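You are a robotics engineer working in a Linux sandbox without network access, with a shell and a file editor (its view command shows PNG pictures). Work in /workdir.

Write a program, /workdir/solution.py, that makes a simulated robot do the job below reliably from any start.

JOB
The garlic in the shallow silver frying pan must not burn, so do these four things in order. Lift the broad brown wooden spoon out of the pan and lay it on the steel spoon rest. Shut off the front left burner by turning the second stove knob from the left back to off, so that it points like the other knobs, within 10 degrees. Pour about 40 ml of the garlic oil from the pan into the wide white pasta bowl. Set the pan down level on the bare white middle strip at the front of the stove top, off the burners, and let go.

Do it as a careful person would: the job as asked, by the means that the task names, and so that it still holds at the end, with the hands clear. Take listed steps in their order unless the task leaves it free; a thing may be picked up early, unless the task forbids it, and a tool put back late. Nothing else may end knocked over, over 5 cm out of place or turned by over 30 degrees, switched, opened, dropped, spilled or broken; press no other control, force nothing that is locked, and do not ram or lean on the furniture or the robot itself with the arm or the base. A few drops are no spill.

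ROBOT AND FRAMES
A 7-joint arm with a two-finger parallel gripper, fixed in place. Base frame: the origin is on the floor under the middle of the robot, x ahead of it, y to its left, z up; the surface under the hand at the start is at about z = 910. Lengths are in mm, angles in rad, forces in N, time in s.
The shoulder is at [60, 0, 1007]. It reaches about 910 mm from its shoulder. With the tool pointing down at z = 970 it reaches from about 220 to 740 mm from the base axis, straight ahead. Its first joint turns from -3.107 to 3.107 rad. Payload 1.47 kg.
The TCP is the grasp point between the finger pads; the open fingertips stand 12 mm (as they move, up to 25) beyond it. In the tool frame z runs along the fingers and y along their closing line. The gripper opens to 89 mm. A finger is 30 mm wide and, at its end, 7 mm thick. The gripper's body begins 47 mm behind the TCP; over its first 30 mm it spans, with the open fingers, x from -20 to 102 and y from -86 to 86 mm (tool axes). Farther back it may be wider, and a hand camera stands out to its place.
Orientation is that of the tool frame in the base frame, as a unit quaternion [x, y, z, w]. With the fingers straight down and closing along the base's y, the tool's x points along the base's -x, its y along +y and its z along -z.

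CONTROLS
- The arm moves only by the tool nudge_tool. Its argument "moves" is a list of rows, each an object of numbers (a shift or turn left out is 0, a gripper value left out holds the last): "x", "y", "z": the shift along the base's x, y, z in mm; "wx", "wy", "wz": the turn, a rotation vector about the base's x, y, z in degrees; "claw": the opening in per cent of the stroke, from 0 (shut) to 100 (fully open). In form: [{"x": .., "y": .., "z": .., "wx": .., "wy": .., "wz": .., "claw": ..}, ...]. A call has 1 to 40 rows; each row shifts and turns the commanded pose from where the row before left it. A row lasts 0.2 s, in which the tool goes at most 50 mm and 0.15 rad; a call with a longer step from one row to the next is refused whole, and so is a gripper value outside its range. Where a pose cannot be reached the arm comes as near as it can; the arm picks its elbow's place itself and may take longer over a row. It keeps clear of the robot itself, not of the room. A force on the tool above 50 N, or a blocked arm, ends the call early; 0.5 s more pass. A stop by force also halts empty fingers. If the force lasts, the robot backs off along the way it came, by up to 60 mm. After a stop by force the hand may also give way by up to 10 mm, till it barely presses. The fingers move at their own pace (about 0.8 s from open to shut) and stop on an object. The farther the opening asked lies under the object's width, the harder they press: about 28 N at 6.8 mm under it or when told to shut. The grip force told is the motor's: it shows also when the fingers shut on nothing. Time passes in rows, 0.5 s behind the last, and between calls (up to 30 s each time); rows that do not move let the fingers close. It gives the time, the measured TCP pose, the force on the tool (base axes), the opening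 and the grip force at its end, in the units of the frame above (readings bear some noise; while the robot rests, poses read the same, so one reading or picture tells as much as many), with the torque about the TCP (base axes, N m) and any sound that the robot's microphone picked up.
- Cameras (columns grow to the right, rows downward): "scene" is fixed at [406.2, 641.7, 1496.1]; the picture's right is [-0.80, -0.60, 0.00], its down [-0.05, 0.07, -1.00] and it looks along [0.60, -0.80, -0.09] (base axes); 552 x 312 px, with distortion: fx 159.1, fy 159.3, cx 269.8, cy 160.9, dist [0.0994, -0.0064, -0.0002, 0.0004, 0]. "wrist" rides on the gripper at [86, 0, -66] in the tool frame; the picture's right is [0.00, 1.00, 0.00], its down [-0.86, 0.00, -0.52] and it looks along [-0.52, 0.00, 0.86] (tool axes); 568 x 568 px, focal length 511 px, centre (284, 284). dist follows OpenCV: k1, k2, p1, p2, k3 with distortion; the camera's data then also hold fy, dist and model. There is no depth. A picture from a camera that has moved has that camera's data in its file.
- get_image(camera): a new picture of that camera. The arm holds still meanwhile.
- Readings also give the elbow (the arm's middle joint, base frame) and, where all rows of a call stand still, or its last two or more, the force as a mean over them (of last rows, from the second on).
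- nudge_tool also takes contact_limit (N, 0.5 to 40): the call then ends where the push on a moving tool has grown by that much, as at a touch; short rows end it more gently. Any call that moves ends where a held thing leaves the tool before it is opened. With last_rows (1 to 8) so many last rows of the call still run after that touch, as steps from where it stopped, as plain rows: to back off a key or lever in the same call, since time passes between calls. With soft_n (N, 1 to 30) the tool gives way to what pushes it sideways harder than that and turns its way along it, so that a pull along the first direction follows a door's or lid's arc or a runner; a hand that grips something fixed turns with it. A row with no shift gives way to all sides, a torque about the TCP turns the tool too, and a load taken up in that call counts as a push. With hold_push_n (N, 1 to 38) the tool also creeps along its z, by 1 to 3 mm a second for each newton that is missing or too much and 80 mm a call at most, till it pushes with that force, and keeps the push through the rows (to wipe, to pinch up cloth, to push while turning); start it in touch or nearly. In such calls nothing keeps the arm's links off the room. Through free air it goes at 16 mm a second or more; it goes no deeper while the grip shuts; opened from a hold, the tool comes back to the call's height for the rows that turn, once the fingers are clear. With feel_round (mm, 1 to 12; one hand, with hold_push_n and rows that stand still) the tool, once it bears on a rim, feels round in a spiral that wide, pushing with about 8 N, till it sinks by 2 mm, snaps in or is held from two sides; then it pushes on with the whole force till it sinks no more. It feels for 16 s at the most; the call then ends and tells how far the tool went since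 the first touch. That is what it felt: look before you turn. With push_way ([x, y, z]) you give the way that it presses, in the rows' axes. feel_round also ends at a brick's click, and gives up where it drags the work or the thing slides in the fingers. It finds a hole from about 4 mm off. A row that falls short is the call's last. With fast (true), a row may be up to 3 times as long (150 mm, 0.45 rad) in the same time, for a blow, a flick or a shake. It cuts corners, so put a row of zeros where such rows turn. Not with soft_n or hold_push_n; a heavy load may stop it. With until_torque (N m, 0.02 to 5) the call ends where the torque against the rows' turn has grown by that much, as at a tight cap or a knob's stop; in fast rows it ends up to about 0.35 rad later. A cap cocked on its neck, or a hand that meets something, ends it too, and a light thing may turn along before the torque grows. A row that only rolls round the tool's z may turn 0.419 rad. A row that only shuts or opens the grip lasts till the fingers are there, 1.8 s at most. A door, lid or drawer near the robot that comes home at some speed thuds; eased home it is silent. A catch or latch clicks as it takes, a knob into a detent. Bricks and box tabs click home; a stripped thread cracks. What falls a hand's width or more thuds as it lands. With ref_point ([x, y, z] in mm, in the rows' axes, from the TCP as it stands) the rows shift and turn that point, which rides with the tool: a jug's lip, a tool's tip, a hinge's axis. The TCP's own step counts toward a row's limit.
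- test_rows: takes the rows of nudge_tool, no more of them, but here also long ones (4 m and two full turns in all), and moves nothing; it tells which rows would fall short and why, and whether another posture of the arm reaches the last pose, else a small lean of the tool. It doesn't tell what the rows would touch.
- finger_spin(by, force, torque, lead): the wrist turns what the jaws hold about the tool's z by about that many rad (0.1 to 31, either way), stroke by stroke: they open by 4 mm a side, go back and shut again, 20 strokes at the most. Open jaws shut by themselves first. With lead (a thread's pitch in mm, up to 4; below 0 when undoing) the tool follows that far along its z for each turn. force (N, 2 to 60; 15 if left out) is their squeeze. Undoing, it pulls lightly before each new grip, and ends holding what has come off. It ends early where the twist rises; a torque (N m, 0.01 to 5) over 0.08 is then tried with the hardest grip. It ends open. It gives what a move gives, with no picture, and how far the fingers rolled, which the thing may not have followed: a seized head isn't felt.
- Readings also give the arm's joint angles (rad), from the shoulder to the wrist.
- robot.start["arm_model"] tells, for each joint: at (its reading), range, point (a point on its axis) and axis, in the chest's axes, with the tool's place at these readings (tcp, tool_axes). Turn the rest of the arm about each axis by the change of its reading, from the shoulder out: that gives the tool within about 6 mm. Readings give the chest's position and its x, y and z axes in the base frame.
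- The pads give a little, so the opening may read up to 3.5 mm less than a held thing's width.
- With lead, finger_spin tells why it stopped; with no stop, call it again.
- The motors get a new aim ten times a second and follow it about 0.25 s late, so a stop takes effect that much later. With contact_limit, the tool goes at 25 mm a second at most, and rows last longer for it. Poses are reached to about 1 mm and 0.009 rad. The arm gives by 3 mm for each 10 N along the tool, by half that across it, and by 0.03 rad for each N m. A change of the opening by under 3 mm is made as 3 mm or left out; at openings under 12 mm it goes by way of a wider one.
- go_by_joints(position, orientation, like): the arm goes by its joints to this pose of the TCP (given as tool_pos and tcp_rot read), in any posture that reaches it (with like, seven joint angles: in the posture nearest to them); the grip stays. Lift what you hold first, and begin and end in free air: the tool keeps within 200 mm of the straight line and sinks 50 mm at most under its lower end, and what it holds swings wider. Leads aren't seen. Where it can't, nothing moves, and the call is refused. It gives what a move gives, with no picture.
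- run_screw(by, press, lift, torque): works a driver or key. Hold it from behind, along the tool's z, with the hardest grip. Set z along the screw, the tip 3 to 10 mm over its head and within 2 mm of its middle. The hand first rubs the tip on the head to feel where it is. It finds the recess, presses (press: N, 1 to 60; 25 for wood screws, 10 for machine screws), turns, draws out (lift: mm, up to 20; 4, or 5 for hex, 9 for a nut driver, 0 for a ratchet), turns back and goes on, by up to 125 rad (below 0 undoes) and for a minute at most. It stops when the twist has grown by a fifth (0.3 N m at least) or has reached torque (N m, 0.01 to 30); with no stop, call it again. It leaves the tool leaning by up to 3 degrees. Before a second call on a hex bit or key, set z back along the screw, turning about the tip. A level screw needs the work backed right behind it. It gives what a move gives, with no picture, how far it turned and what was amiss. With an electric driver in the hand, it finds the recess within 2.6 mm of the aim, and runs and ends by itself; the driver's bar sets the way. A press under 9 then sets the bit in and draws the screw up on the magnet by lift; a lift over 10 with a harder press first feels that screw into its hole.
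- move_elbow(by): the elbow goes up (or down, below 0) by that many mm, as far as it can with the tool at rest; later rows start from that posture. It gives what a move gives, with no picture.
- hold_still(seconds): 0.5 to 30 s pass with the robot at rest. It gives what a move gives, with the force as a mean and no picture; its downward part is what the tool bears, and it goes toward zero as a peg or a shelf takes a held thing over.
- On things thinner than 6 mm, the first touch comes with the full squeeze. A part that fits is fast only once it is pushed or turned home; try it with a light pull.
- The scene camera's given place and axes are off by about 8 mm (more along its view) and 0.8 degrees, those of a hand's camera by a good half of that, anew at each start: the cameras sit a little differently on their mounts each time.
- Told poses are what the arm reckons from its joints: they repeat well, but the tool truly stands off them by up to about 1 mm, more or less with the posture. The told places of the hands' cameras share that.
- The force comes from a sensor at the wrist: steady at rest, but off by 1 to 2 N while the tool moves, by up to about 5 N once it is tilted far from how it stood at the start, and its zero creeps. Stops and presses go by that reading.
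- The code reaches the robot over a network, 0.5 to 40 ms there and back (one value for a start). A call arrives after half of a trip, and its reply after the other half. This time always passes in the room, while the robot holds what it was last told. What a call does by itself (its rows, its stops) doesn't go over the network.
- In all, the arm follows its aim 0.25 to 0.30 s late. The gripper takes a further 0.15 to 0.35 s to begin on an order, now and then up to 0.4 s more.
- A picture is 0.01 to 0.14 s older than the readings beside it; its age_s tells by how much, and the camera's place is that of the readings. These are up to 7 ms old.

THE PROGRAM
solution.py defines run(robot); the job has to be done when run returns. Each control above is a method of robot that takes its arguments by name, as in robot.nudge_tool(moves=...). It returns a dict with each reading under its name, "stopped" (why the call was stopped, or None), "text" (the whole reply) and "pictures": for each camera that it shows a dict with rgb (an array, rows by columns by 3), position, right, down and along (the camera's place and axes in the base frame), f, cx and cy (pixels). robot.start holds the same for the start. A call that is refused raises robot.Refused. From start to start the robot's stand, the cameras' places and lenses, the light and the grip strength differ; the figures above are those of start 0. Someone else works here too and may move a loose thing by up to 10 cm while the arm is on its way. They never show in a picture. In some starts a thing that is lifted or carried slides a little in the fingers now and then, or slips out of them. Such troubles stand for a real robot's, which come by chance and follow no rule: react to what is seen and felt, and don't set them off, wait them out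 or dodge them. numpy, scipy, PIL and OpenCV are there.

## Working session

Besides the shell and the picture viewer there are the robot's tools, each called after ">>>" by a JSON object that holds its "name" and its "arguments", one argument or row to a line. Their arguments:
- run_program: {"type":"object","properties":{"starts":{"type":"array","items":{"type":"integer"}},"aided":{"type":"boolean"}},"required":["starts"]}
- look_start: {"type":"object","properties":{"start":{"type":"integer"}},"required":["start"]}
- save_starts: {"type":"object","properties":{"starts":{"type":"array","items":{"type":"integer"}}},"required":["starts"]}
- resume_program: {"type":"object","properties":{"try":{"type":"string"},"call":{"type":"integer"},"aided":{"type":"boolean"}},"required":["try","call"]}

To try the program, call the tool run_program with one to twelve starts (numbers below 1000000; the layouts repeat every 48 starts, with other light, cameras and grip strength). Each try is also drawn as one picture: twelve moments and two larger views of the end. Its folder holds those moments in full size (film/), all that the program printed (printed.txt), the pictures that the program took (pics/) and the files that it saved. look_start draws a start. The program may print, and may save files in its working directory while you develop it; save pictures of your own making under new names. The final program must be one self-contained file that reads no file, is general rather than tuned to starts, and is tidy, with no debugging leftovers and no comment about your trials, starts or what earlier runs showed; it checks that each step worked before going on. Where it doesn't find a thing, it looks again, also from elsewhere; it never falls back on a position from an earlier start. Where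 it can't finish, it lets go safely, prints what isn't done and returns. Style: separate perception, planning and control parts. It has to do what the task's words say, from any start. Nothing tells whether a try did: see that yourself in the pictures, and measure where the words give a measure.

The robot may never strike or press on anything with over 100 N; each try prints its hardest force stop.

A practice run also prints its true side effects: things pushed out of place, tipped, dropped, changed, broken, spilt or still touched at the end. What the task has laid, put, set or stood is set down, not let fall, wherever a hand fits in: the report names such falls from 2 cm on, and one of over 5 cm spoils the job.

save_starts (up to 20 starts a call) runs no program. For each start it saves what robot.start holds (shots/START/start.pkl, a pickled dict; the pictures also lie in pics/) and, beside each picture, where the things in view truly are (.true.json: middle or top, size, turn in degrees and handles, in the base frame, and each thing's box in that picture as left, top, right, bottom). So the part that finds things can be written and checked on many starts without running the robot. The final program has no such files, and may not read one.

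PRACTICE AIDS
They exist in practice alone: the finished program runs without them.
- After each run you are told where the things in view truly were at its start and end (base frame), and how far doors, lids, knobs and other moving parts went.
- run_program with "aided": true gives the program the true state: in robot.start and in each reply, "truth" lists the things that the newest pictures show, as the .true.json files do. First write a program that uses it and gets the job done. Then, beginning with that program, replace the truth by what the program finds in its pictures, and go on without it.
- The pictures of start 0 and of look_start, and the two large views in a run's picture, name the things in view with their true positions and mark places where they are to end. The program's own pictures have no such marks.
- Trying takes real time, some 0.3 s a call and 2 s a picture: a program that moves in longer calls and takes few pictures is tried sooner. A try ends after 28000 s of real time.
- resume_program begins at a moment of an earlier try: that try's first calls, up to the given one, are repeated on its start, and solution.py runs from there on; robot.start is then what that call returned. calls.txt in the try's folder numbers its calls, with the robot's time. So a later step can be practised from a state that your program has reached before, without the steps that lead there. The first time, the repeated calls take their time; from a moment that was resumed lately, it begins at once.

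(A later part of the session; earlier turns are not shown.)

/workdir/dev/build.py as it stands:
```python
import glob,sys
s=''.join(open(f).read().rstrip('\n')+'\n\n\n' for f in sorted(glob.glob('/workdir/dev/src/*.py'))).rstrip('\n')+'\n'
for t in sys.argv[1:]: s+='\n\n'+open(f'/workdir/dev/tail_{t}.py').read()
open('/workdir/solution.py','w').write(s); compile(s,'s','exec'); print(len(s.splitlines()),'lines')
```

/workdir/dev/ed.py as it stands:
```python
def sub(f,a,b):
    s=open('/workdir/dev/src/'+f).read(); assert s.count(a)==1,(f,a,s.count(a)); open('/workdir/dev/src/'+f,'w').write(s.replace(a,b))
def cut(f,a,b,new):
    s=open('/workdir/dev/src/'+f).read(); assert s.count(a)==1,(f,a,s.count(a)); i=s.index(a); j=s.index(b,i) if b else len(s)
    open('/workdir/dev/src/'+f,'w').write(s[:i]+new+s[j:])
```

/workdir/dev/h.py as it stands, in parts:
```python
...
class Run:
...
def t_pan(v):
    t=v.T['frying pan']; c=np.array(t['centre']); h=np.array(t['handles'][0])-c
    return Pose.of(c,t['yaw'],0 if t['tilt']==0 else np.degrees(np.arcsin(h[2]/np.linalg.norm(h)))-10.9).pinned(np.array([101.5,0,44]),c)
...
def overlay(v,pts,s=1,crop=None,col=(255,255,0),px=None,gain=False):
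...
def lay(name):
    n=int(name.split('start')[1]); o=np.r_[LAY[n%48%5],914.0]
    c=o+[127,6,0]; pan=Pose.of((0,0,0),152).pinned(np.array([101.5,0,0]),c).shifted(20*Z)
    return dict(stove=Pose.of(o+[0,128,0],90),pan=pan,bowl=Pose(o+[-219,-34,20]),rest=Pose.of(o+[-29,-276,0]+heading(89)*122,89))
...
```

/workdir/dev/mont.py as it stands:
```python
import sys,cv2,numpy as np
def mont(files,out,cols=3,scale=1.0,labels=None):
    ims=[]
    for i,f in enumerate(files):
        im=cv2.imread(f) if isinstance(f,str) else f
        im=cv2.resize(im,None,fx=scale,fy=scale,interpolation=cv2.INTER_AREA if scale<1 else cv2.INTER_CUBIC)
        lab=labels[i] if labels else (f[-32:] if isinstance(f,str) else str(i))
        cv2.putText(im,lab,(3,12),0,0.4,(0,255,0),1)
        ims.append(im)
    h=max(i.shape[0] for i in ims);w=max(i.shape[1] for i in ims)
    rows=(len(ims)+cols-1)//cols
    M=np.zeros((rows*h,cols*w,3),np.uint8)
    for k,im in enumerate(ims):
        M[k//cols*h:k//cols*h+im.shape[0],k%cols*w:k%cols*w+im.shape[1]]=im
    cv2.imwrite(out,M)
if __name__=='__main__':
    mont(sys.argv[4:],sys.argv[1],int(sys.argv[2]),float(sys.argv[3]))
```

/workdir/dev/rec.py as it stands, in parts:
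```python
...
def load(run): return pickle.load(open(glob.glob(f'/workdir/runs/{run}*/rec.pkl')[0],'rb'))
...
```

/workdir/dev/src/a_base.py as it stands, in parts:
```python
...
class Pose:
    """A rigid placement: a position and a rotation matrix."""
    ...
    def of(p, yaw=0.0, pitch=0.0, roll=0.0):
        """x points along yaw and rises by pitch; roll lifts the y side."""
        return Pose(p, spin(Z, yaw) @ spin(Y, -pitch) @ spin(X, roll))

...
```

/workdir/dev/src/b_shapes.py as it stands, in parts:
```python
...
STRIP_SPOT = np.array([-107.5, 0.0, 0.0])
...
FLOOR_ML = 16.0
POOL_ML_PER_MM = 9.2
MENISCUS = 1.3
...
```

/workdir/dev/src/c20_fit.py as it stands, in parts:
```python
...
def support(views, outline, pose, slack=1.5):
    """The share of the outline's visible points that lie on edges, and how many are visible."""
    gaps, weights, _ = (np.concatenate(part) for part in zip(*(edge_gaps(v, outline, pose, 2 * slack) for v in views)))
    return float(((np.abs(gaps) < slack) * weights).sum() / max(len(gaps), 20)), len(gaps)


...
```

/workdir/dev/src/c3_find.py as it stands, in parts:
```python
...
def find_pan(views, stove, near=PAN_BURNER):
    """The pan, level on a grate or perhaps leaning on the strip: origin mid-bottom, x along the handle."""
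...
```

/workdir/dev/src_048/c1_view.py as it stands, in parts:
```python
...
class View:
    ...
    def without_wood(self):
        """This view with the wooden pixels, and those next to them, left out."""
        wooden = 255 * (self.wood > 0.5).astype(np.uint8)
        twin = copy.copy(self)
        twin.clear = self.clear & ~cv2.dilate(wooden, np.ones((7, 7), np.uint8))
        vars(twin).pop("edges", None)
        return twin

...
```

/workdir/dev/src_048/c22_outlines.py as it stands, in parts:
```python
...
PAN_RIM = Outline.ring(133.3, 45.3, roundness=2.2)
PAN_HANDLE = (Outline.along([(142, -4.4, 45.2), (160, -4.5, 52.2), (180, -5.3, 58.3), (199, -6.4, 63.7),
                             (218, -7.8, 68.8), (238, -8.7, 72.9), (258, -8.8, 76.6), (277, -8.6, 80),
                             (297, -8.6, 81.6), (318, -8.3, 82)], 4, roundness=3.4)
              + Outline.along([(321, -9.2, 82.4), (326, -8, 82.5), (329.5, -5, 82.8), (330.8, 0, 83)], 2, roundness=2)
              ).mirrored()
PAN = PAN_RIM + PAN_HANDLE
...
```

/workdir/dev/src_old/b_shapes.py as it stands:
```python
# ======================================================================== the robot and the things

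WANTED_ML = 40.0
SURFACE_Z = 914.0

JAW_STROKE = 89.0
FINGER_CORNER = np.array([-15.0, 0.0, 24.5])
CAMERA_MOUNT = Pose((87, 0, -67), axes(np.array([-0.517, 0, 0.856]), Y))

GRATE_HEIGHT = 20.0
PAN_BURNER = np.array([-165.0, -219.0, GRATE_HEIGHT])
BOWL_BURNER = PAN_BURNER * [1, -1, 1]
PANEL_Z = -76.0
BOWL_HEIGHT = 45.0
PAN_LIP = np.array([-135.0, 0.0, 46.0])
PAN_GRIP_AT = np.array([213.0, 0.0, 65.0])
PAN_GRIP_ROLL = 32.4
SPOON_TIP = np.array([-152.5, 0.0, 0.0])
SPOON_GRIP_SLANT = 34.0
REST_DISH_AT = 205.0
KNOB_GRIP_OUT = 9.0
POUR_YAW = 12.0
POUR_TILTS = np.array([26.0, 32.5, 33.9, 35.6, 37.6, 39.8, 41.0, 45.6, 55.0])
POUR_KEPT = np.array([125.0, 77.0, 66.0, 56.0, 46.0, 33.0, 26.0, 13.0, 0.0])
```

```bash
cd /workdir; tail -12 solution.py | cut -c1-120; grep "oil_in" runs/051_start110/log.txt runs/051_start109/log.txt; grep "pan_in_hand" runs/051_start110/log.txt | awk '{print $1,$(NF-2)}' | tr '\n' ';'; echo; grep -c "" runs/051_start110/calls.txt; grep get_image runs/051_start110/calls.txt | tail -26 | tr '\n' ';'
```

```text
def run(robot):
    arm=Arm(robot); r=robot.hold_still(seconds=0.5); arm.note(r)
    pan=pan_seated(arm.pose,arm.width); held=arm.pose.inverse()@pan
    print(pan.p,pan.yaw,pan.pitch,arm.width)
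    lip=pan.p*[1,1,0]+[-50,-60,1010]
    def P(t,h=0): return Pose.of((0,0,0),102,t).pinned(PAN_LIP,lip+Z*h)
    arm.move(Pose.of(pan.p+Z*40,110),P(18,30),P(26),hold=held,speed=70,turn_rate=12,ramp=0.7)
    arm.move(P(40),P(68),hold=held,speed=30,turn_rate=4)
    arm.wait(15); print(arm.width,(arm.pose@held).pitch)
    print([t for t in robot.get_image(camera='wrist')['truth'] if t['name']=='frying pan'])
    arm.move(P(26),hold=held,speed=30,turn_rate=10)
runs/051_start110/log.txt:133.8 oil_in_bowl 0.0 []
runs/051_start110/log.txt:162.6 oil_in_bowl 27.6 []
runs/051_start110/log.txt:191.5 oil_in_bowl 43.7 []
runs/051_start109/log.txt:143.5 oil_in_bowl 0.0 []
runs/051_start109/log.txt:171.4 oil_in_bowl 28.5 []
runs/051_start109/log.txt:200.4 oil_in_bowl 42.3 []
126.7 37.6;129.2 37.6;133.8 37.6;140.9 37.6;143.1 37.6;144.9 37.6;151.6 37.6;153.8 37.2;159.7 37.2;162.6 37.2;169.7 37.2;172.5 37.2;174.3 36.8;180.8 36.8;183.0 36.8;188.7 36.8;191.5 36.8;194.6 36.8;198.2 36.8;200.1 36.8;
151
79 108.0 s get_image;81 109.8 s get_image;85 115.1 s get_image;87 117.3 s get_image;92 126.7 s get_image;94 129.2 s get_image;96 133.8 s get_image;98 140.9 s get_image;100 143.1 s get_image;102 144.9 s get_image;109 151.6 s get_image;111 153.8 s get_image;113 159.7 s get_image;115 162.6 s get_image;117 169.7 s get_image;119 172.5 s get_image;121 174.3 s get_image;128 180.8 s get_image;130 183.1 s get_image;132 188.7 s get_image;134 191.5 s get_image;136 194.6 s get_image;138 198.2 s get_image;140 200.1 s get_image;149 215.3 s get_image;151 217.1 s get_image;
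```

>>> {"name": "resume_program", "arguments": {
  "try": "051_start110",
  "call": 96,
  "aided": true
}}

```text
start 110: the program crashed; ended at 152 s after 6 calls; force stops 0; side effects: frying pan tipped; spilled 61 ml or g; frying pan is still touched; something was spilt; picture: runs/056_start110/film.png
truly, at the start (base frame, mm): wooden spoon middle [419.0, -502.0, 985.0], turned 147.0 degrees; spoon rest middle [302.0, -761.0, 930.0], turned -91.0 degrees; front left burner knob middle [535.0, -353.0, 838.0], turned to 90.0 degrees (shut 0.0, open 165.0); frying pan middle [458.0, -479.0, 978.0], turned 152.0 degrees; pasta bowl middle [112.0, -519.0, 956.0], turned 180.0 degrees; stove middle strip top [331.0, -485.0, 914.0], turned 180.0 degrees
truly, at the end (base frame, mm): spoon rest middle [302.0, -761.0, 930.0], turned -91.0 degrees; front left burner knob middle [535.0, -353.0, 838.0], turned to -0.0 degrees (shut 0.0, open 165.0); frying pan middle [324.0, -476.0, 1215.0], turned 99.0 degrees; pasta bowl middle [112.0, -519.0, 956.0], turned 180.0 degrees; hood light knob middle [100.0, -471.0, 1655.0], turned to 90.0 degrees (shut 0.0, open 90.0)
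truly, parts that move: front left burner knob turns from 0 (shut) to 165 (open) degrees: 90 at the start, -0 to 92.5 on the way, -0 at the end; hood light knob turns from 0 (shut) to 90 (open) degrees: 90 at the start, 90 to 90 on the way, 90 at the end; oven knob turns from 0 (shut) to 265 (open) degrees: 0 at the start, 0 to 0 on the way, 0 at the end; front right burner knob turns from 0 (shut) to 165 (open) degrees: 0 at the start, 0 to 0 on the way, 0 at the end; back left burner knob turns from 0 (shut) to 165 (open) degrees: 0 at the start, 0 to 0 on the way, 0 at the end; back right burner knob turns from 0 (shut) to 165 (open) degrees: 0 at the start, 0 to 0 on the way, 0 at the end; oven door turns from 0 (shut) to 88 (open) degrees: -0 at the start, -0 to -0 on the way, -0 at the end
[ 401.28474917 -512.21382065  986.8465482 ] 124.61741793182921 -0.6652867198462329 37.6
Traceback (most recent call last):
  File "solution.py", line 1364, in run
    arm.move(P(40),P(68),hold=held,speed=30,turn_rate=4)
    ~~~~~~~~^^^^^^^^^^^^^^^^^^^^^^^^^^^^^^^^^^^^^^^^^^^^
  File "solution.py", line 962, in move
    raise Trouble("the arm does not reach its goal")
<run_path>.Trouble: the arm does not reach its goal
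```

>>> {"name": "resume_program", "arguments": {
  "try": "051_start110",
  "call": 134,
  "aided": true
}}

```text
start 110: the program crashed; ended at 210 s after 6 calls; force stops 0; side effects: frying pan tipped; spilled 23 ml or g; frying pan is still touched; something was spilt; picture: runs/057_start110/film.png
truly, at the start (base frame, mm): wooden spoon middle [419.0, -502.0, 985.0], turned 147.0 degrees; spoon rest middle [302.0, -761.0, 930.0], turned -91.0 degrees; front left burner knob middle [535.0, -353.0, 838.0], turned to 90.0 degrees (shut 0.0, open 165.0); frying pan middle [458.0, -479.0, 978.0], turned 152.0 degrees; pasta bowl middle [112.0, -519.0, 956.0], turned 180.0 degrees; stove middle strip top [331.0, -485.0, 914.0], turned 180.0 degrees
truly, at the end (base frame, mm): spoon rest middle [302.0, -761.0, 930.0], turned -91.0 degrees; front left burner knob middle [535.0, -353.0, 838.0], turned to -0.0 degrees (shut 0.0, open 165.0); frying pan middle [325.0, -476.0, 1214.0], turned 99.0 degrees; pasta bowl middle [112.0, -519.0, 956.0], turned 180.0 degrees; hood light knob middle [100.0, -471.0, 1655.0], turned to 90.0 degrees (shut 0.0, open 90.0)
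truly, parts that move: front left burner knob turns from 0 (shut) to 165 (open) degrees: 90 at the start, -0 to 90 on the way, -0 at the end; oven knob turns from 0 (shut) to 265 (open) degrees: 0 at the start, 0 to 0 on the way, 0 at the end; front right burner knob turns from 0 (shut) to 165 (open) degrees: 0 at the start, 0 to 0 on the way, 0 at the end; back right burner knob turns from 0 (shut) to 165 (open) degrees: 0 at the start, 0 to 0 on the way, 0 at the end; back left burner knob turns from 0 (shut) to 165 (open) degrees: 0 at the start, 0 to 0 on the way, 0 at the end; hood light knob turns from 0 (shut) to 90 (open) degrees: 90 at the start, 90 to 90 on the way, 90 at the end
[ 400.16285632 -512.09284396  988.03435405] 124.73455573050143 -1.2557694953647305 36.8
Traceback (most recent call last):
  File "solution.py", line 1364, in run
    arm.move(P(40),P(68),hold=held,speed=30,turn_rate=4)
    ~~~~~~~~^^^^^^^^^^^^^^^^^^^^^^^^^^^^^^^^^^^^^^^^^^^^
  File "solution.py", line 962, in move
    raise Trouble("the arm does not reach its goal")
<run_path>.Trouble: the arm does not reach its goal
```

```bash
cd /workdir/dev; python3 - <<'E'
from ed import *
sub('b_shapes.py','POOL_ML_PER_MM = 9.2','POOL_ML_PER_MM = 8.3')
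E
grep -n "knob_still_at\|guesses = \[first" src/*.py | cut -c1-140; python3 build.py log; cp -r src src_058
```

```text
src/c25_cal.py:47:    guesses = [first.tool.shifted(first.told.R @ (right, down, 0)) for right in range(-12, 13, 4) for down in (-8, 0, 8)]
src/c25_cal.py:50:        guesses = [first.tool]
src/c4_follow.py:28:def knob_still_at(views, knob):
src/f_job.py:115:            knob = required(knob_still_at(views + [self.lookout.see()], knob), "the knob does not show")
1395 lines
```

>>> {"name": "run_program", "arguments": {
  "starts": [112,113,114,115,116,117,118,119],
  "aided": true
}}

```text
start 112: the program ran to its end; ended at 192 s after 128 calls; force stops 0; side effects: none; picture: runs/058_start112/film.png
truly, at the start (base frame, mm): wooden spoon middle [369.0, -552.0, 985.0], turned 147.0 degrees; spoon rest middle [252.0, -811.0, 930.0], turned -91.0 degrees; front left burner knob middle [485.0, -403.0, 838.0], turned to 90.0 degrees (shut 0.0, open 165.0); frying pan middle [408.0, -529.0, 978.0], turned 152.0 degrees; pasta bowl middle [62.0, -569.0, 956.0], turned 180.0 degrees; stove middle strip top [281.0, -535.0, 914.0], turned 180.0 degrees; oven knob middle [283.0, -403.0, 838.0], turned to 0.0 degrees (shut 0.0, open 265.0)
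truly, at the end (base frame, mm): wooden spoon middle [240.0, -804.0, 944.0], turned 94.0 degrees; spoon rest middle [252.0, -811.0, 930.0], turned -91.0 degrees; front left burner knob middle [485.0, -403.0, 838.0], turned to -0.0 degrees (shut 0.0, open 165.0); frying pan middle [229.0, -429.0, 958.0], turned 120.0 degrees; pasta bowl middle [62.0, -569.0, 956.0], turned 180.0 degrees; stove middle strip top [281.0, -535.0, 914.0], turned 180.0 degrees; oven knob middle [283.0, -403.0, 838.0], turned to 0.0 degrees (shut 0.0, open 265.0)
truly, parts that move: front left burner knob turns from 0 (shut) to 165 (open) degrees: 90 at the start, -0 to 91.7 on the way, -0 at the end; oven knob turns from 0 (shut) to 265 (open) degrees: 0 at the start, 0 to 0 on the way, 0 at the end; back left burner knob turns from 0 (shut) to 165 (open) degrees: 0 at the start, 0 to 0 on the way, 0 at the end; front right burner knob turns from 0 (shut) to 165 (open) degrees: 0 at the start, 0 to 0 on the way, 0 at the end; back right burner knob turns from 0 (shut) to 165 (open) degrees: 0 at the start, 0 to 0 on the way, 0 at the end; oven door turns from 0 (shut) to 88 (open) degrees: -0 at the start, -0 to -0 on the way, -0 at the end
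Done: the spoon lies on its rest
Done: the knob points -1 degrees from off
Done: the bowl holds about 40 ml
Done: the pan stands on the strip

start 113: the program ran to its end; ended at 190 s after 128 calls; force stops 0; side effects: none; picture: runs/058_start113/film.png
truly, at the start (base frame, mm): wooden spoon middle [419.0, -452.0, 985.0], turned 147.0 degrees; spoon rest middle [302.0, -711.0, 930.0], turned -91.0 degrees; front left burner knob middle [535.0, -303.0, 838.0], turned to 90.0 degrees (shut 0.0, open 165.0); frying pan middle [458.0, -429.0, 978.0], turned 152.0 degrees; pasta bowl middle [112.0, -469.0, 956.0], turned 180.0 degrees; stove middle strip top [331.0, -435.0, 914.0], turned 180.0 degrees; hood light knob middle [100.0, -421.0, 1655.0], turned to 90.0 degrees (shut 0.0, open 90.0); burner grate middle [112.0, -472.0, 922.0], turned 180.0 degrees; stock pot lid middle [112.0, -699.0, 1094.0], turned -90.0 degrees
truly, at the end (base frame, mm): wooden spoon middle [291.0, -703.0, 944.0], turned 94.0 degrees; spoon rest middle [302.0, -711.0, 930.0], turned -91.0 degrees; front left burner knob middle [535.0, -303.0, 838.0], turned to -0.0 degrees (shut 0.0, open 165.0); frying pan middle [281.0, -325.0, 958.0], turned 123.0 degrees; pasta bowl middle [112.0, -469.0, 956.0], turned 180.0 degrees; stove middle strip top [331.0, -435.0, 914.0], turned 180.0 degrees; oven knob middle [333.0, -303.0, 838.0], turned to 0.0 degrees (shut 0.0, open 265.0)
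truly, parts that move: front left burner knob turns from 0 (shut) to 165 (open) degrees: 90 at the start, -0 to 90 on the way, -0 at the end; hood light knob turns from 0 (shut) to 90 (open) degrees: 90 at the start, 90 to 90 on the way, 90 at the end; oven knob turns from 0 (shut) to 265 (open) degrees: 0 at the start, 0 to 0 on the way, 0 at the end; back left burner knob turns from 0 (shut) to 165 (open) degrees: 0 at the start, 0 to 0 on the way, 0 at the end; front right burner knob turns from 0 (shut) to 165 (open) degrees: 0 at the start, 0 to 0 on the way, 0 at the end; oven door turns from 0 (shut) to 88 (open) degrees: -0 at the start, -0 to -0 on the way, -0 at the end; back right burner knob turns from 0 (shut) to 165 (open) degrees: 0 at the start, 0 to 0 on the way, 0 at the end
Done: the spoon lies on its rest
Done: the knob points 2 degrees from off
Done: the bowl holds about 41 ml
Done: the pan stands on the strip

start 114: the program ran to its end; ended at 190 s after 128 calls; force stops 0; side effects: none; picture: runs/058_start114/film.png
truly, at the start (base frame, mm): wooden spoon middle [469.0, -502.0, 985.0], turned 147.0 degrees; spoon rest middle [352.0, -761.0, 930.0], turned -91.0 degrees; front left burner knob middle [585.0, -353.0, 838.0], turned to 90.0 degrees (shut 0.0, open 165.0); frying pan middle [508.0, -479.0, 978.0], turned 152.0 degrees; pasta bowl middle [162.0, -519.0, 956.0], turned 180.0 degrees; stove middle strip top [381.0, -485.0, 914.0], turned 180.0 degrees
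truly, at the end (base frame, mm): wooden spoon middle [340.0, -755.0, 944.0], turned 94.0 degrees; spoon rest middle [352.0, -761.0, 930.0], turned -91.0 degrees; front left burner knob middle [585.0, -353.0, 838.0], turned to -0.0 degrees (shut 0.0, open 165.0); frying pan middle [330.0, -376.0, 958.0], turned 122.0 degrees; pasta bowl middle [162.0, -519.0, 956.0], turned 180.0 degrees; stove middle strip top [381.0, -485.0, 914.0], turned 180.0 degrees; oven knob middle [383.0, -353.0, 838.0], turned to 0.0 degrees (shut 0.0, open 265.0)
truly, parts that move: front left burner knob turns from 0 (shut) to 165 (open) degrees: 90 at the start, -0 to 90 on the way, -0 at the end; hood light knob turns from 0 (shut) to 90 (open) degrees: 90 at the start, 90 to 90 on the way, 90 at the end; oven knob turns from 0 (shut) to 265 (open) degrees: 0 at the start, 0 to 0 on the way, 0 at the end; back left burner knob turns from 0 (shut) to 165 (open) degrees: 0 at the start, 0 to 0 on the way, 0 at the end; front right burner knob turns from 0 (shut) to 165 (open) degrees: 0 at the start, 0 to 0 on the way, 0 at the end; oven door turns from 0 (shut) to 88 (open) degrees: -0 at the start, -0 to -0 on the way, -0 at the end; back right burner knob turns from 0 (shut) to 165 (open) degrees: 0 at the start, 0 to 0 on the way, 0 at the end
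Done: the spoon lies on its rest
Done: the knob points 2 degrees from off
Done: the bowl holds about 40 ml
Done: the pan stands on the strip

start 115: the program ran to its end; ended at 191 s after 128 calls; force stops 0; side effects: none; picture: runs/058_start115/film.png
truly, at the start (base frame, mm): wooden spoon middle [419.0, -502.0, 985.0], turned 147.0 degrees; spoon rest middle [302.0, -761.0, 930.0], turned -91.0 degrees; front left burner knob middle [535.0, -353.0, 838.0], turned to 90.0 degrees (shut 0.0, open 165.0); frying pan middle [458.0, -479.0, 978.0], turned 152.0 degrees; pasta bowl middle [112.0, -519.0, 956.0], turned 180.0 degrees; stove middle strip top [331.0, -485.0, 914.0], turned 180.0 degrees
truly, at the end (base frame, mm): wooden spoon middle [289.0, -754.0, 944.0], turned 94.0 degrees; spoon rest middle [302.0, -761.0, 930.0], turned -91.0 degrees; front left burner knob middle [535.0, -353.0, 838.0], turned to -0.0 degrees (shut 0.0, open 165.0); frying pan middle [275.0, -375.0, 958.0], turned 121.0 degrees; pasta bowl middle [112.0, -519.0, 956.0], turned -180.0 degrees; stove middle strip top [331.0, -485.0, 914.0], turned 180.0 degrees; oven knob middle [333.0, -353.0, 838.0], turned to 0.0 degrees (shut 0.0, open 265.0)
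truly, parts that move: front left burner knob turns from 0 (shut) to 165 (open) degrees: 90 at the start, -0 to 90 on the way, -0 at the end; oven knob turns from 0 (shut) to 265 (open) degrees: 0 at the start, 0 to 0 on the way, 0 at the end; back left burner knob turns from 0 (shut) to 165 (open) degrees: 0 at the start, 0 to 0 on the way, 0 at the end; front right burner knob turns from 0 (shut) to 165 (open) degrees: 0 at the start, 0 to 0 on the way, 0 at the end; back right burner knob turns from 0 (shut) to 165 (open) degrees: 0 at the start, 0 to 0 on the way, 0 at the end; oven door turns from 0 (shut) to 88 (open) degrees: -0 at the start, -0 to -0 on the way, -0 at the end
Done: the spoon lies on its rest
Done: the knob points 1 degrees from off
Done: the bowl holds about 43 ml
Done: the pan stands on the strip

start 116: the program ran to its end; ended at 190 s after 128 calls; force stops 0; side effects: none; picture: runs/058_start116/film.png
truly, at the start (base frame, mm): wooden spoon middle [369.0, -452.0, 985.0], turned 147.0 degrees; spoon rest middle [252.0, -711.0, 930.0], turned -91.0 degrees; front left burner knob middle [485.0, -303.0, 838.0], turned to 90.0 degrees (shut 0.0, open 165.0); frying pan middle [408.0, -429.0, 978.0], turned 152.0 degrees; pasta bowl middle [62.0, -469.0, 956.0], turned 180.0 degrees; stove middle strip top [281.0, -435.0, 914.0], turned 180.0 degrees; burner grate middle [62.0, -473.0, 922.0], turned 180.0 degrees
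truly, at the end (base frame, mm): wooden spoon middle [240.0, -705.0, 944.0], turned 94.0 degrees; spoon rest middle [252.0, -711.0, 930.0], turned -91.0 degrees; front left burner knob middle [485.0, -303.0, 838.0], turned to -0.0 degrees (shut 0.0, open 165.0); frying pan middle [231.0, -325.0, 958.0], turned 121.0 degrees; pasta bowl middle [62.0, -469.0, 956.0], turned 180.0 degrees; stove middle strip top [281.0, -435.0, 914.0], turned 180.0 degrees; oven knob middle [283.0, -303.0, 838.0], turned to 0.0 degrees (shut 0.0, open 265.0)
truly, parts that move: front left burner knob turns from 0 (shut) to 165 (open) degrees: 90 at the start, -0 to 90 on the way, -0 at the end; oven knob turns from 0 (shut) to 265 (open) degrees: 0 at the start, 0 to 0 on the way, 0 at the end; back left burner knob turns from 0 (shut) to 165 (open) degrees: 0 at the start, 0 to 0 on the way, 0 at the end; front right burner knob turns from 0 (shut) to 165 (open) degrees: 0 at the start, 0 to 0 on the way, 0 at the end; back right burner knob turns from 0 (shut) to 165 (open) degrees: 0 at the start, 0 to 0 on the way, 0 at the end; oven door turns from 0 (shut) to 88 (open) degrees: -0 at the start, -0 to -0 on the way, -0 at the end
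Done: the spoon lies on its rest
Done: the knob points 1 degrees from off
Done: the bowl holds about 40 ml
Done: the pan stands on the strip

start 117: the program ran to its end; ended at 299 s after 209 calls; force stops 0; side effects: none; picture: runs/058_start117/film.png
truly, at the start (base frame, mm): wooden spoon middle [369.0, -552.0, 985.0], turned 147.0 degrees; spoon rest middle [252.0, -811.0, 930.0], turned -91.0 degrees; front left burner knob middle [485.0, -403.0, 838.0], turned to 90.0 degrees (shut 0.0, open 165.0); frying pan middle [408.0, -529.0, 978.0], turned 152.0 degrees; pasta bowl middle [62.0, -569.0, 956.0], turned 180.0 degrees; stove middle strip top [281.0, -535.0, 914.0], turned 180.0 degrees
truly, at the end (base frame, mm): wooden spoon middle [241.0, -799.0, 944.0], turned 95.0 degrees; spoon rest middle [252.0, -811.0, 930.0], turned -91.0 degrees; front left burner knob middle [485.0, -403.0, 838.0], turned to -0.0 degrees (shut 0.0, open 165.0); frying pan middle [234.0, -424.0, 958.0], turned 121.0 degrees; pasta bowl middle [62.0, -569.0, 956.0], turned -180.0 degrees; stove middle strip top [281.0, -535.0, 914.0], turned 180.0 degrees; oven knob middle [283.0, -403.0, 838.0], turned to 0.0 degrees (shut 0.0, open 265.0)
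truly, parts that move: front left burner knob turns from 0 (shut) to 165 (open) degrees: 90 at the start, -0 to 90 on the way, -0 at the end; hood light knob turns from 0 (shut) to 90 (open) degrees: 90 at the start, 90 to 90 on the way, 90 at the end; oven knob turns from 0 (shut) to 265 (open) degrees: 0 at the start, 0 to 0 on the way, 0 at the end; back left burner knob turns from 0 (shut) to 165 (open) degrees: 0 at the start, 0 to 0 on the way, 0 at the end; front right burner knob turns from 0 (shut) to 165 (open) degrees: 0 at the start, 0 to 0 on the way, 0 at the end; back right burner knob turns from 0 (shut) to 165 (open) degrees: 0 at the start, 0 to 0 on the way, 0 at the end; oven door turns from 0 (shut) to 88 (open) degrees: -0 at the start, -0 to -0 on the way, -0 at the end
Trouble: stopped in row 7: the held thing left the tool; the commanded pose is now the measured one
Done: the spoon lies on its rest
Done: the knob points -1 degrees from off
Done: the bowl holds about 40 ml
Trouble: the pan was not found
Trouble: the pan was not found
Done: the pan stands on the strip

start 118: the program ran to its end; ended at 198 s after 132 calls; force stops 0; side effects: none; picture: runs/058_start118/film.png
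truly, at the start (base frame, mm): wooden spoon middle [419.0, -452.0, 985.0], turned 147.0 degrees; spoon rest middle [302.0, -711.0, 930.0], turned -91.0 degrees; front left burner knob middle [535.0, -303.0, 838.0], turned to 90.0 degrees (shut 0.0, open 165.0); frying pan middle [458.0, -429.0, 978.0], turned 152.0 degrees; pasta bowl middle [112.0, -469.0, 956.0], turned 180.0 degrees; stove middle strip top [331.0, -435.0, 914.0], turned 180.0 degrees
truly, at the end (base frame, mm): wooden spoon middle [290.0, -705.0, 944.0], turned 94.0 degrees; spoon rest middle [302.0, -711.0, 930.0], turned -91.0 degrees; front left burner knob middle [535.0, -303.0, 838.0], turned to -0.0 degrees (shut 0.0, open 165.0); frying pan middle [276.0, -326.0, 958.0], turned 120.0 degrees; pasta bowl middle [112.0, -469.0, 956.0], turned 180.0 degrees; stove middle strip top [331.0, -435.0, 914.0], turned 180.0 degrees; oven knob middle [333.0, -303.0, 838.0], turned to 0.0 degrees (shut 0.0, open 265.0)
truly, parts that move: front left burner knob turns from 0 (shut) to 165 (open) degrees: 90 at the start, -0 to 91.8 on the way, -0 at the end; hood light knob turns from 0 (shut) to 90 (open) degrees: 90 at the start, 90 to 90 on the way, 90 at the end; oven knob turns from 0 (shut) to 265 (open) degrees: 0 at the start, 0 to 0 on the way, 0 at the end; back left burner knob turns from 0 (shut) to 165 (open) degrees: 0 at the start, 0 to 0 on the way, 0 at the end; front right burner knob turns from 0 (shut) to 165 (open) degrees: 0 at the start, 0 to 0 on the way, 0 at the end; oven door turns from 0 (shut) to 88 (open) degrees: -0 at the start, -0 to -0 on the way, -0 at the end; back right burner knob turns from 0 (shut) to 165 (open) degrees: 0 at the start, 0 to 0 on the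 way, 0 at the end
Done: the spoon lies on its rest
Done: the knob points 1 degrees from off
Done: the bowl holds about 47 ml
Done: the pan stands on the strip

start 119: the program ran to its end; ended at 195 s after 128 calls; force stops 0; side effects: none; picture: runs/058_start119/film.png
truly, at the start (base frame, mm): wooden spoon middle [469.0, -502.0, 985.0], turned 147.0 degrees; spoon rest middle [352.0, -761.0, 930.0], turned -91.0 degrees; front left burner knob middle [585.0, -353.0, 838.0], turned to 90.0 degrees (shut 0.0, open 165.0); frying pan middle [508.0, -479.0, 978.0], turned 152.0 degrees; pasta bowl middle [162.0, -519.0, 956.0], turned 180.0 degrees; stove middle strip top [381.0, -485.0, 914.0], turned 180.0 degrees
truly, at the end (base frame, mm): wooden spoon middle [339.0, -755.0, 944.0], turned 94.0 degrees; spoon rest middle [352.0, -761.0, 930.0], turned -91.0 degrees; front left burner knob middle [585.0, -353.0, 838.0], turned to -0.0 degrees (shut 0.0, open 165.0); frying pan middle [330.0, -377.0, 958.0], turned 118.0 degrees; pasta bowl middle [162.0, -519.0, 956.0], turned 180.0 degrees; stove middle strip top [381.0, -485.0, 914.0], turned 180.0 degrees; oven knob middle [383.0, -353.0, 838.0], turned to 0.0 degrees (shut 0.0, open 265.0)
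truly, parts that move: front left burner knob turns from 0 (shut) to 165 (open) degrees: 90 at the start, -0 to 90 on the way, -0 at the end; oven knob turns from 0 (shut) to 265 (open) degrees: 0 at the start, 0 to 0 on the way, 0 at the end; back left burner knob turns from 0 (shut) to 165 (open) degrees: 0 at the start, 0 to 0 on the way, 0 at the end; front right burner knob turns from 0 (shut) to 165 (open) degrees: 0 at the start, 0 to 0 on the way, 0 at the end; back right burner knob turns from 0 (shut) to 165 (open) degrees: 0 at the start, 0 to 0 on the way, 0 at the end; oven door turns from 0 (shut) to 88 (open) degrees: -0 at the start, -0 to -0 on the way, -0 at the end
Done: the spoon lies on its rest
Done: the knob points -2 degrees from off
Done: the bowl holds about 36 ml
Done: the pan stands on the strip
```

```bash
cd /workdir; L=runs/058_start117/log.txt; head -24 $L | cut -c1-150; echo ...; tail -24 $L | cut -c1-150; echo; grep -h "oil_in\|next_tilt" runs/058_start118/log.txt runs/058_start119/log.txt | cut -c1-100; cd dev; cat > t56.py <<'E'
import sys,pickle,glob,numpy as np
np.set_printoptions(precision=1,suppress=True,linewidth=200)
for n in sys.argv[1:]:
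    C=pickle.load(open(glob.glob('/workdir/runs/'+n+'*')[0]+'/calls.pkl','rb')); print(n)
    for c in C[11:22]: print(' %.1f'%c[0],c[1],c[3],c[4],c[5])
E
python3 t56.py 058_start117 051_start109 050_start109
```

```text
0.0 brightest_bearing -83.0 []
5.4 #1 find_stove STOVE 0.63/0.22 322 OK [ 274.1 -406.9  914. ] 89.5 0.0 0.0 w 89.0 fz -0.3
17.4 #6 refine_stove STOVE 0.60/0.38 921 OK [ 279.3 -408.4  914. ] 90.0 0.0 0.0 w 89.0 fz 0.4
17.4 #6 find_spoon SPOON 0.72/0.30 592 OK [ 370.9 -549.6  986. ] 147.1 17.7 17.8 w 89.0 fz 0.4
17.4 #6 find_rest REST 0.56/0.35 324 OK [ 252.4 -691.8  914. ] 89.4 0.0 0.0 w 89.0 fz 0.4
17.4 #6 find_pan PAN_HANDLE 0.92/0.55 284 OK [ 496.2 -578.6  934.3] 152.0 0.0 0.0 w 89.0 fz 0.4
17.4 #6 find_pan PAN_RIM 0.82/0.33 389 OK [ 496.2 -578.6  934.3] 152.0 0.0 0.0 w 89.0 fz 0.4
26.4 #7 spoon_still_at SPOON 0.77/0.40 164 OK [ 371.6 -548.7  986.6] 147.4 17.5 17.6 w 32.3 fz 0.4
36.2 #8 spoon_sag SPOON 0.77/0.55 93 OK [ 364.5 -546.2 1028.5] 161.2 25.4 25.4 w 22.1 fz -0.5
36.2 spoon_sag 31.9 []
38.1 STOP stopped in row 7: the held thing left the tool; the commanded pose is  [ 0.   0.  -0.1]
57.2 #15 find_spoon SPOON 0.74/0.30 525 OK [ 398.7 -544.8  979.6] 143.1 14.7 15.0 w 89.0 fz 0.2
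57.2 #15 find_rest REST 0.62/0.35 532 OK [ 252.5 -692.1  914. ] 89.3 0.0 0.0 w 89.0 fz 0.2
57.2 #15 find_pan PAN_HANDLE 0.77/0.55 174 OK [ 496.4 -578.5  934.4] 152.1 0.0 0.0 w 89.0 fz 0.2
57.2 #15 find_pan PAN_RIM 0.82/0.33 451 OK [ 496.4 -578.5  934.4] 152.1 0.0 0.0 w 89.0 fz 0.2
65.0 #16 spoon_still_at SPOON 0.70/0.40 164 OK [ 399.8 -543.5  979.7] 143.3 14.6 15.0 w 31.7 fz 0.1
75.0 #17 spoon_sag SPOON 0.79/0.55 68 OK [ 400.2 -542.2 1039.9] 121.0 16.3 16.7 w 21.8 fz -0.8
75.0 spoon_sag 0.0 []
77.4 #18 spoon_sag SPOON 0.85/0.55 68 OK [ 226.3 -531.3 1042. ] 95.4 15.3 15.6 w 21.8 fz -0.7
77.4 spoon_sag 0.0 []
80.7 #19 spoon_sag SPOON 0.90/0.55 68 OK [ 245.9 -805.9  980.4] 95.1 5.8 6.6 w 21.8 fz -0.4
80.7 spoon_sag 0.0 []
80.7 #19 rest_still_at REST 0.59/0.30 62 OK [ 253.7 -691.9  914.2] 89.3 0.0 0.0 w 21.8 fz -0.4
82.5 #20 spoon_sag SPOON 0.88/0.55 69 OK [ 247.7 -806.   949.1] 95.4 1.4 3.4 w 21.8 fz 2.3
...
205.1 #47 find_bowl BOWL 0.77/0.30 118 OK [  57.2 -572.4  934. ] 0.0 0.0 0.0 w 34.6 fz -9.7
205.1 oil_in_bowl 40.3 []
208.2 #48 pan_in_hand PAN_FROM_THE_SIDE 0.91/0.45 128 OK [ 343.2 -515.2  939.4] 121.4 -0.2 4.5 w 37.1 fz -9.4
211.9 #49 pan_in_hand PAN_FROM_THE_SIDE 0.88/0.45 126 OK [ 290.2 -515.1  925.5] 121.3 -2.5 4.4 w 37.1 fz -9.7
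213.7 #50 pan_in_hand PAN_FROM_THE_SIDE 0.82/0.45 130 OK [ 282.6 -514.2  921.1] 121.6 -0.2 0.2 w 37.1 fz -9.0
214.8 STOP stopped in row 3: the force on the tool changed by as much as was aske [ 0.8  1.  -8.3]
231.1 #52 find_pan PAN_HANDLE 0.52/0.55 138 NO [ 275.9 -517.1  910.9] 117.0 -1.6 2.2 w 89.0 fz -0.1
235.1 #54 find_pan PAN_HANDLE 0.54/0.55 133 NO [ 275.  -520.1  910.5] 120.4 0.0 0.9 w 89.0 fz 0.4
239.9 #56 find_pan PAN_HANDLE 0.48/0.55 140 NO [ 275.7 -517.5  910.7] 121.2 -1.5 1.8 w 89.0 fz 0.4
243.9 #58 find_pan PAN_HANDLE 0.51/0.55 132 NO [ 274.9 -520.1  909.9] 121.0 -0.2 0.3 w 89.0 fz -0.1
247.8 #60 find_pan PAN_HANDLE 0.50/0.55 139 NO [ 275.7 -517.4  911.1] 121.3 -1.6 1.9 w 89.0 fz 0.0
251.8 #62 find_pan PAN_HANDLE 0.57/0.55 132 OK [ 274.9 -520.4  909.8] 120.8 -0.2 0.2 w 89.0 fz 0.0
251.8 #62 find_pan PAN_RIM 0.72/0.33 273 OK [ 274.9 -520.4  909.8] 120.8 -0.2 0.2 w 89.0 fz 0.0
257.5 #63 pan_still_at PAN_FROM_THE_SIDE 0.54/0.42 218 OK [ 274.3 -520.5  911. ] 120.9 -0.2 0.2 w 52.8 fz 0.5
259.7 #64 pan_still_at PAN_FROM_THE_SIDE 0.52/0.42 433 OK [ 275.5 -519.6  911.2] 121.3 -0.2 0.2 w 52.8 fz 0.4
269.8 #65 pan_in_hand PAN_FROM_THE_SIDE 0.44/0.45 186 NO [ 279.  -522.3  920.8] 119.6 -2.6 4.8 w 35.5 fz -3.4
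273.6 #66 pan_in_hand PAN_FROM_THE_SIDE 0.59/0.45 186 OK [ 328.8 -518.8  977.4] 122.0 -1.0 1.3 w 35.5 fz -9.7
275.8 #67 pan_in_hand PAN_FROM_THE_SIDE 0.52/0.45 185 OK [ 333.7 -515.3  950.3] 120.7 -3.3 5.4 w 35.5 fz -9.5
279.5 #68 pan_in_hand PAN_FROM_THE_SIDE 0.55/0.45 187 OK [ 288.  -515.1  921.9] 121.4 -1.5 3.8 w 35.5 fz -9.6
281.3 #69 pan_in_hand PAN_FROM_THE_SIDE 0.56/0.45 186 OK [ 280.1 -516.7  920.5] 120.8 -0.5 0.6 w 35.5 fz -9.4
282.8 STOP stopped in row 4: the force on the tool changed by as much as was aske [-0.1  0.  -8.3]
298.6 #71 find_pan PAN_HANDLE 0.65/0.55 135 OK [ 282.9 -513.6  913.1] 115.4 0.6 0.7 w 89.0 fz 0.2
298.6 #71 find_pan PAN_RIM 0.84/0.33 280 OK [ 282.9 -513.6  913.1] 115.4 0.6 0.7 w 89.0 fz 0.2
298.6 joints [-1.5 -0.9 -1.4  1.3 -2.4 -0.2 -1.3] [0.4 0.7 0.7 2.7 1.2 2.2 2.8]

107.5 oil_in_bowl 0.0 []
107.5 next_tilt 36.8 []
136.8 oil_in_bowl 24.1 []
136.8 next_tilt 40.2 [np.float64(37.46360634870402), np.float64(24.069999999999755)]
168.1 oil_in_bowl 46.9 []
110.0 oil_in_bowl 0.0 []
110.0 next_tilt 36.8 []
139.3 oil_in_bowl 27.0 []
139.3 next_tilt 38.8 [np.float64(36.43388510205491), np.float64(26.97499999999974)]
168.6 oil_in_bowl 36.1 []
058_start117
 28.0 [ 273.8 -486.4 1058.4] [-0.2, 0.0, 0.1] [0.01, -0.01, -0.01] 32.3
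 29.6 [ 271.2 -483.7 1044.2] [0.2, -0.4, -0.1] [0.04, 0.02, 0.0] 32.3
 31.3 [ 258.4 -510.3 1044. ] [0.1, -0.5, -0.1] [0.05, 0.01, 0.02] 32.3
 32.9 [ 253.1 -508.6 1030.4] [0.1, -0.7, -0.5] [0.07, -0.03, 0.05] 32.3
 34.2 [ 253.1 -508.6 1030.3] [0.3, -0.4, -0.3] [0.04, 0.03, 0.02] 21.8
 36.2 [ 253.6 -508.4 1100. ] [0.2, -0.5, -0.5] [0.09, 0.12, 0.01] 22.1
 38.1 [ 221.1 -444.7 1110.7] [0.0, 0.0, -0.1] [-0.01, 0.01, -0.03] 0.0
 39.4 [ 221.5 -444.7 1110.9] [0.2, -0.4, -0.2] [0.04, 0.01, -0.01] 41.6
 41.2 [ 196.6 -414.8 1189.3] [0.4, -0.2, 0.0] [0.02, 0.05, -0.04] 41.6
 42.5 [ 197.6 -374.9 1249.3] [0.1, -0.1, 0.0] [0.01, 0.01, -0.02] 89.0
 44.1 [ 216.3 -584.9 1223.9] [0.0, -0.1, -0.5] [-0.05, -0.02, -0.01] 89.0
051_start109
 27.5 [ 374.3 -435.  1055.1] [0.3, 0.9, 2.6] [0.02, 0.24, -0.1] 32.5
 29.1 [ 370.3 -433.4 1042.5] [0.3, 0.8, 2.6] [0.03, 0.24, -0.1] 32.5
 30.8 [ 358.4 -457.1 1042.6] [0.1, 1.2, 2.3] [-0.07, 0.21, -0.12] 32.5
 32.4 [ 354.4 -455.4 1027.3] [0.4, 1.2, 2.5] [-0.06, 0.26, -0.13] 32.5
 33.7 [ 354.4 -455.3 1027.3] [0.3, 1.1, 2.6] [-0.04, 0.24, -0.09] 21.6
 35.4 [ 354.5 -455.2 1097.4] [0.5, 1.2, 2.3] [-0.08, 0.26, -0.13] 0.0
 36.7 [ 354.4 -455.4 1097.4] [0.3, 1.1, 2.3] [-0.06, 0.23, -0.12] 41.7
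 38.4 [ 319.  -442.6 1176.4] [0.3, 1.0, 2.3] [-0.05, 0.23, -0.11] 41.7
 40.3 [ 318.8 -402.4 1236.4] [0.4, 1.3, 2.5] [-0.07, 0.27, -0.13] 88.7
 42.7 [ 318.1 -531.5 1224.1] [0.2, 0.6, 2.7] [0.27, 0.09, -0.06] 88.7
 43.8 [ 318.1 -530.9 1199.8] [0.2, 0.6, 2.9] [0.29, 0.09, -0.06] 88.7
050_start109
 26.4 [ 370.4 -433.1 1042.3] [0.3, 0.9, 2.5] [0.01, 0.23, -0.09] 32.5
 28.2 [ 358.1 -457.2 1042.3] [0.2, 0.9, 2.4] [-0.05, 0.23, -0.09] 32.5
 29.7 [ 354.2 -455.5 1028.8] [0.3, 0.9, 2.6] [-0.03, 0.26, -0.1] 32.5
 31.1 [ 354.2 -455.4 1028.8] [0.2, 1.0, 2.7] [-0.03, 0.24, -0.1] 21.6
 33.0 [ 354.5 -455.5 1098.3] [0.3, 1.2, 1.9] [-0.04, 0.32, -0.12] 21.6
 36.4 [ 315.9 -352.6 1091.9] [0.0, 0.0, 1.0] [0.23, 0.02, -0.02] 21.6
 39.6 [ 336.5 -621.7 1008.2] [0.1, 0.3, 1.8] [0.33, 0.03, -0.03] 21.6
 41.5 [ 335.4 -618.8  965.6] [0.2, 0.2, 1.7] [0.34, 0.05, -0.04] 21.6
 43.1 [ 335.7 -618.8  956.3] [0.1, 0.3, 2.9] [0.29, 0.03, -0.03] 21.6
 44.2 [ 335.7 -618.9  956.3] [0.2, 0.3, 2.3] [0.25, 0.03, -0.03] 41.7
 46.0 [ 330.9 -562.7 1023.1] [0.1, 0.4, 2.1] [0.21, 0.03, -0.04] 41.7
```

```bash
cd /workdir/dev; cat > t57.py <<'E'
from h import *
r=Run('058_start117'); V=r.v
stove=Pose.of((279.3,-408.4,914),90)
ims=[]
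for a in (51,53):
    W=V[a:a+2]
    import builtins
    old=confirmed; confirmed=lambda v,o,p,l:p
    pan=find_pan(W,stove,STRIP_SPOT); confirmed=old
    print(pan.p,pan.yaw,[support([w],PAN_HANDLE,pan) for w in W],[support([w],PAN_RIM,pan) for w in W],t_pan(W[1]).p,t_pan(W[1]).yaw)
    ims.append(np.hstack([overlay(w,[pan(PAN.points)],1,gain=True) for w in W]))
cv2.imwrite('/tmp/m.png',np.vstack(ims))
E
python3 t57.py; grep -h "find_pan PAN_HANDLE" ../runs/05[018]*/log.txt | awk '{if($1>150) print $5,$6}' | tr '\n' ';'
```

```text
0.23/0.55 107;0.35/0.55 164;0.21/0.55 144;0.21/0.55 146;0.36/0.55 162;0.15/0.55 113;0.38/0.55 193;0.33/0.55 167;0.58/0.55 137;0.59/0.55 139;0.57/0.55 141;0.64/0.55 131;0.19/0.55 123;0.26/0.55 105;0.21/0.55 115;0.19/0.55 123;0.21/0.55 117;0.19/0.55 119;0.25/0.55 89;0.19/0.55 130;0.25/0.55 112;0.56/0.55 135;0.56/0.55 125;0.61/0.55 142;0.61/0.55 133;0.65/0.55 145;0.66/0.55 141;0.56/0.55 133;0.63/0.55 144;0.64/0.55 131;0.63/0.55 142;0.52/0.55 138;0.54/0.55 133;0.48/0.55 140;0.51/0.55 132;0.50/0.55 139;0.57/0.55 132;0.65/0.55 135;0.48/0.55 139;0.58/0.55 134;0.62/0.55 142;Traceback (most recent call last):
  File "/workdir/dev/t57.py", line 10, in <module>
    print(pan.p,pan.yaw,[support([w],PAN_HANDLE,pan) for w in W],[support([w],PAN_RIM,pan) for w in W],t_pan(W[1]).p,t_pan(W[1]).yaw)
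          ^^^^^
AttributeError: 'NoneType' object has no attribute 'p'
```

View /tmp/m.png

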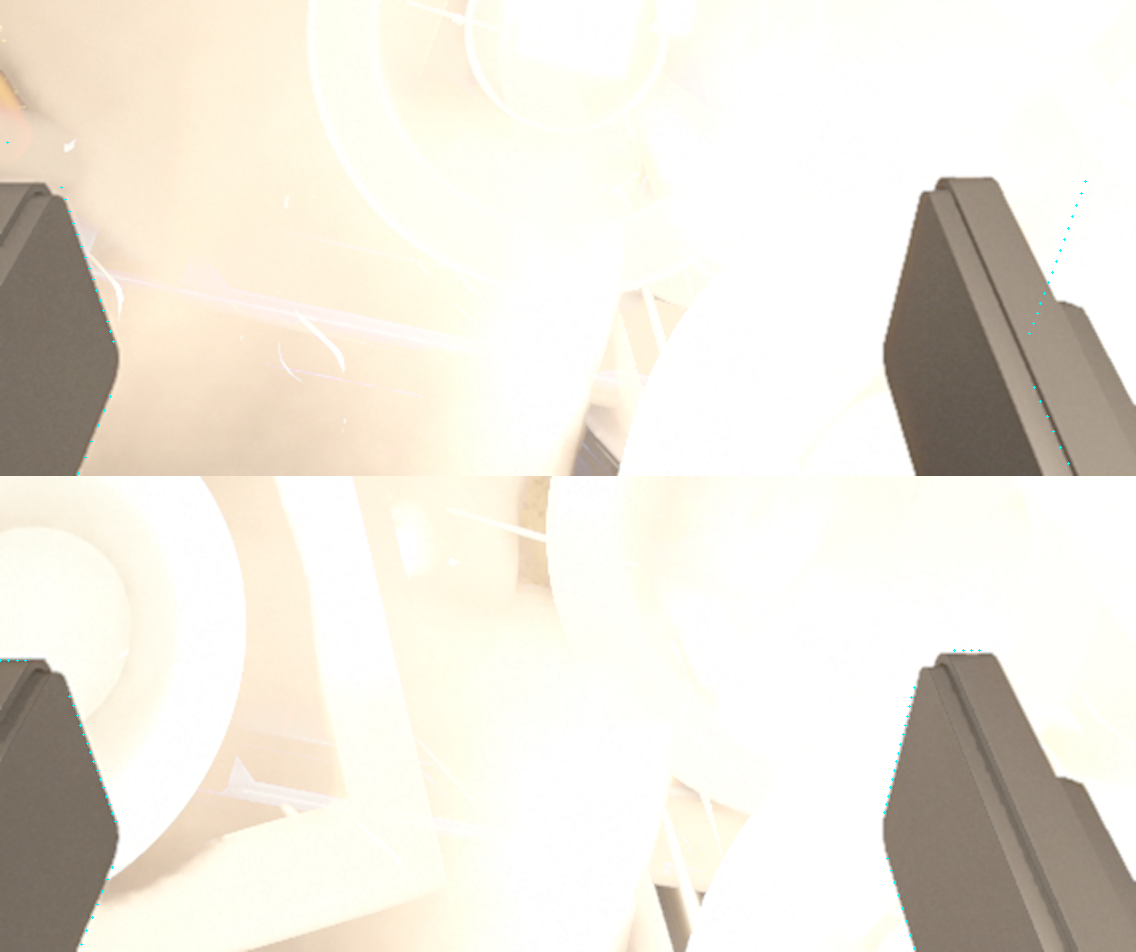

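```bash
cd /workdir/dev; cat > t57.py <<'E'
import h
from h import *
h.confirmed=lambda v,o,p,l:p
ims=[]
for name,a in (('058_start117',51),('058_start114',-2)):
    r=Run(name); V=r.v; stove=lay(name)['stove']
    W=V[a:][:2]
    pan=find_pan(W,stove,STRIP_SPOT)
    B=[w.without_wood() for w in W]
    print(pan.p,pan.yaw,[support([w],PAN_HANDLE,pan) for w in W],[support([w],PAN_HANDLE,pan) for w in B],[support([w],PAN_RIM,pan) for w in W],t_pan(W[1]).p,t_pan(W[1]).yaw)
    ims.append(np.hstack([overlay(w,[pan(PAN.points)],1,gain=True) for w in W]))
cv2.imwrite('/tmp/m.png',np.vstack(ims))
E
python3 t57.py
```

```text
[ 275.9 -517.1  911. ] 117.0154117262432 [(0.628536581993103, 66), (0.40409767627716064, 72)] [(0.628536581993103, 66), (0.40409767627716064, 72)] [(0.8357142806053162, 140), (0.5928571224212646, 140)] [ 277.3 -513.   914. ] 121.0
[ 382.2 -463.6  912.9] 116.48932143761931 [(0.6369929313659668, 69), (0.6480295658111572, 75)] [(0.6369929313659668, 69), (0.6480295658111572, 75)] [(0.8714285492897034, 140), (0.7928571701049805, 140)] [ 383.8 -462.1  914. ] 122.0
```

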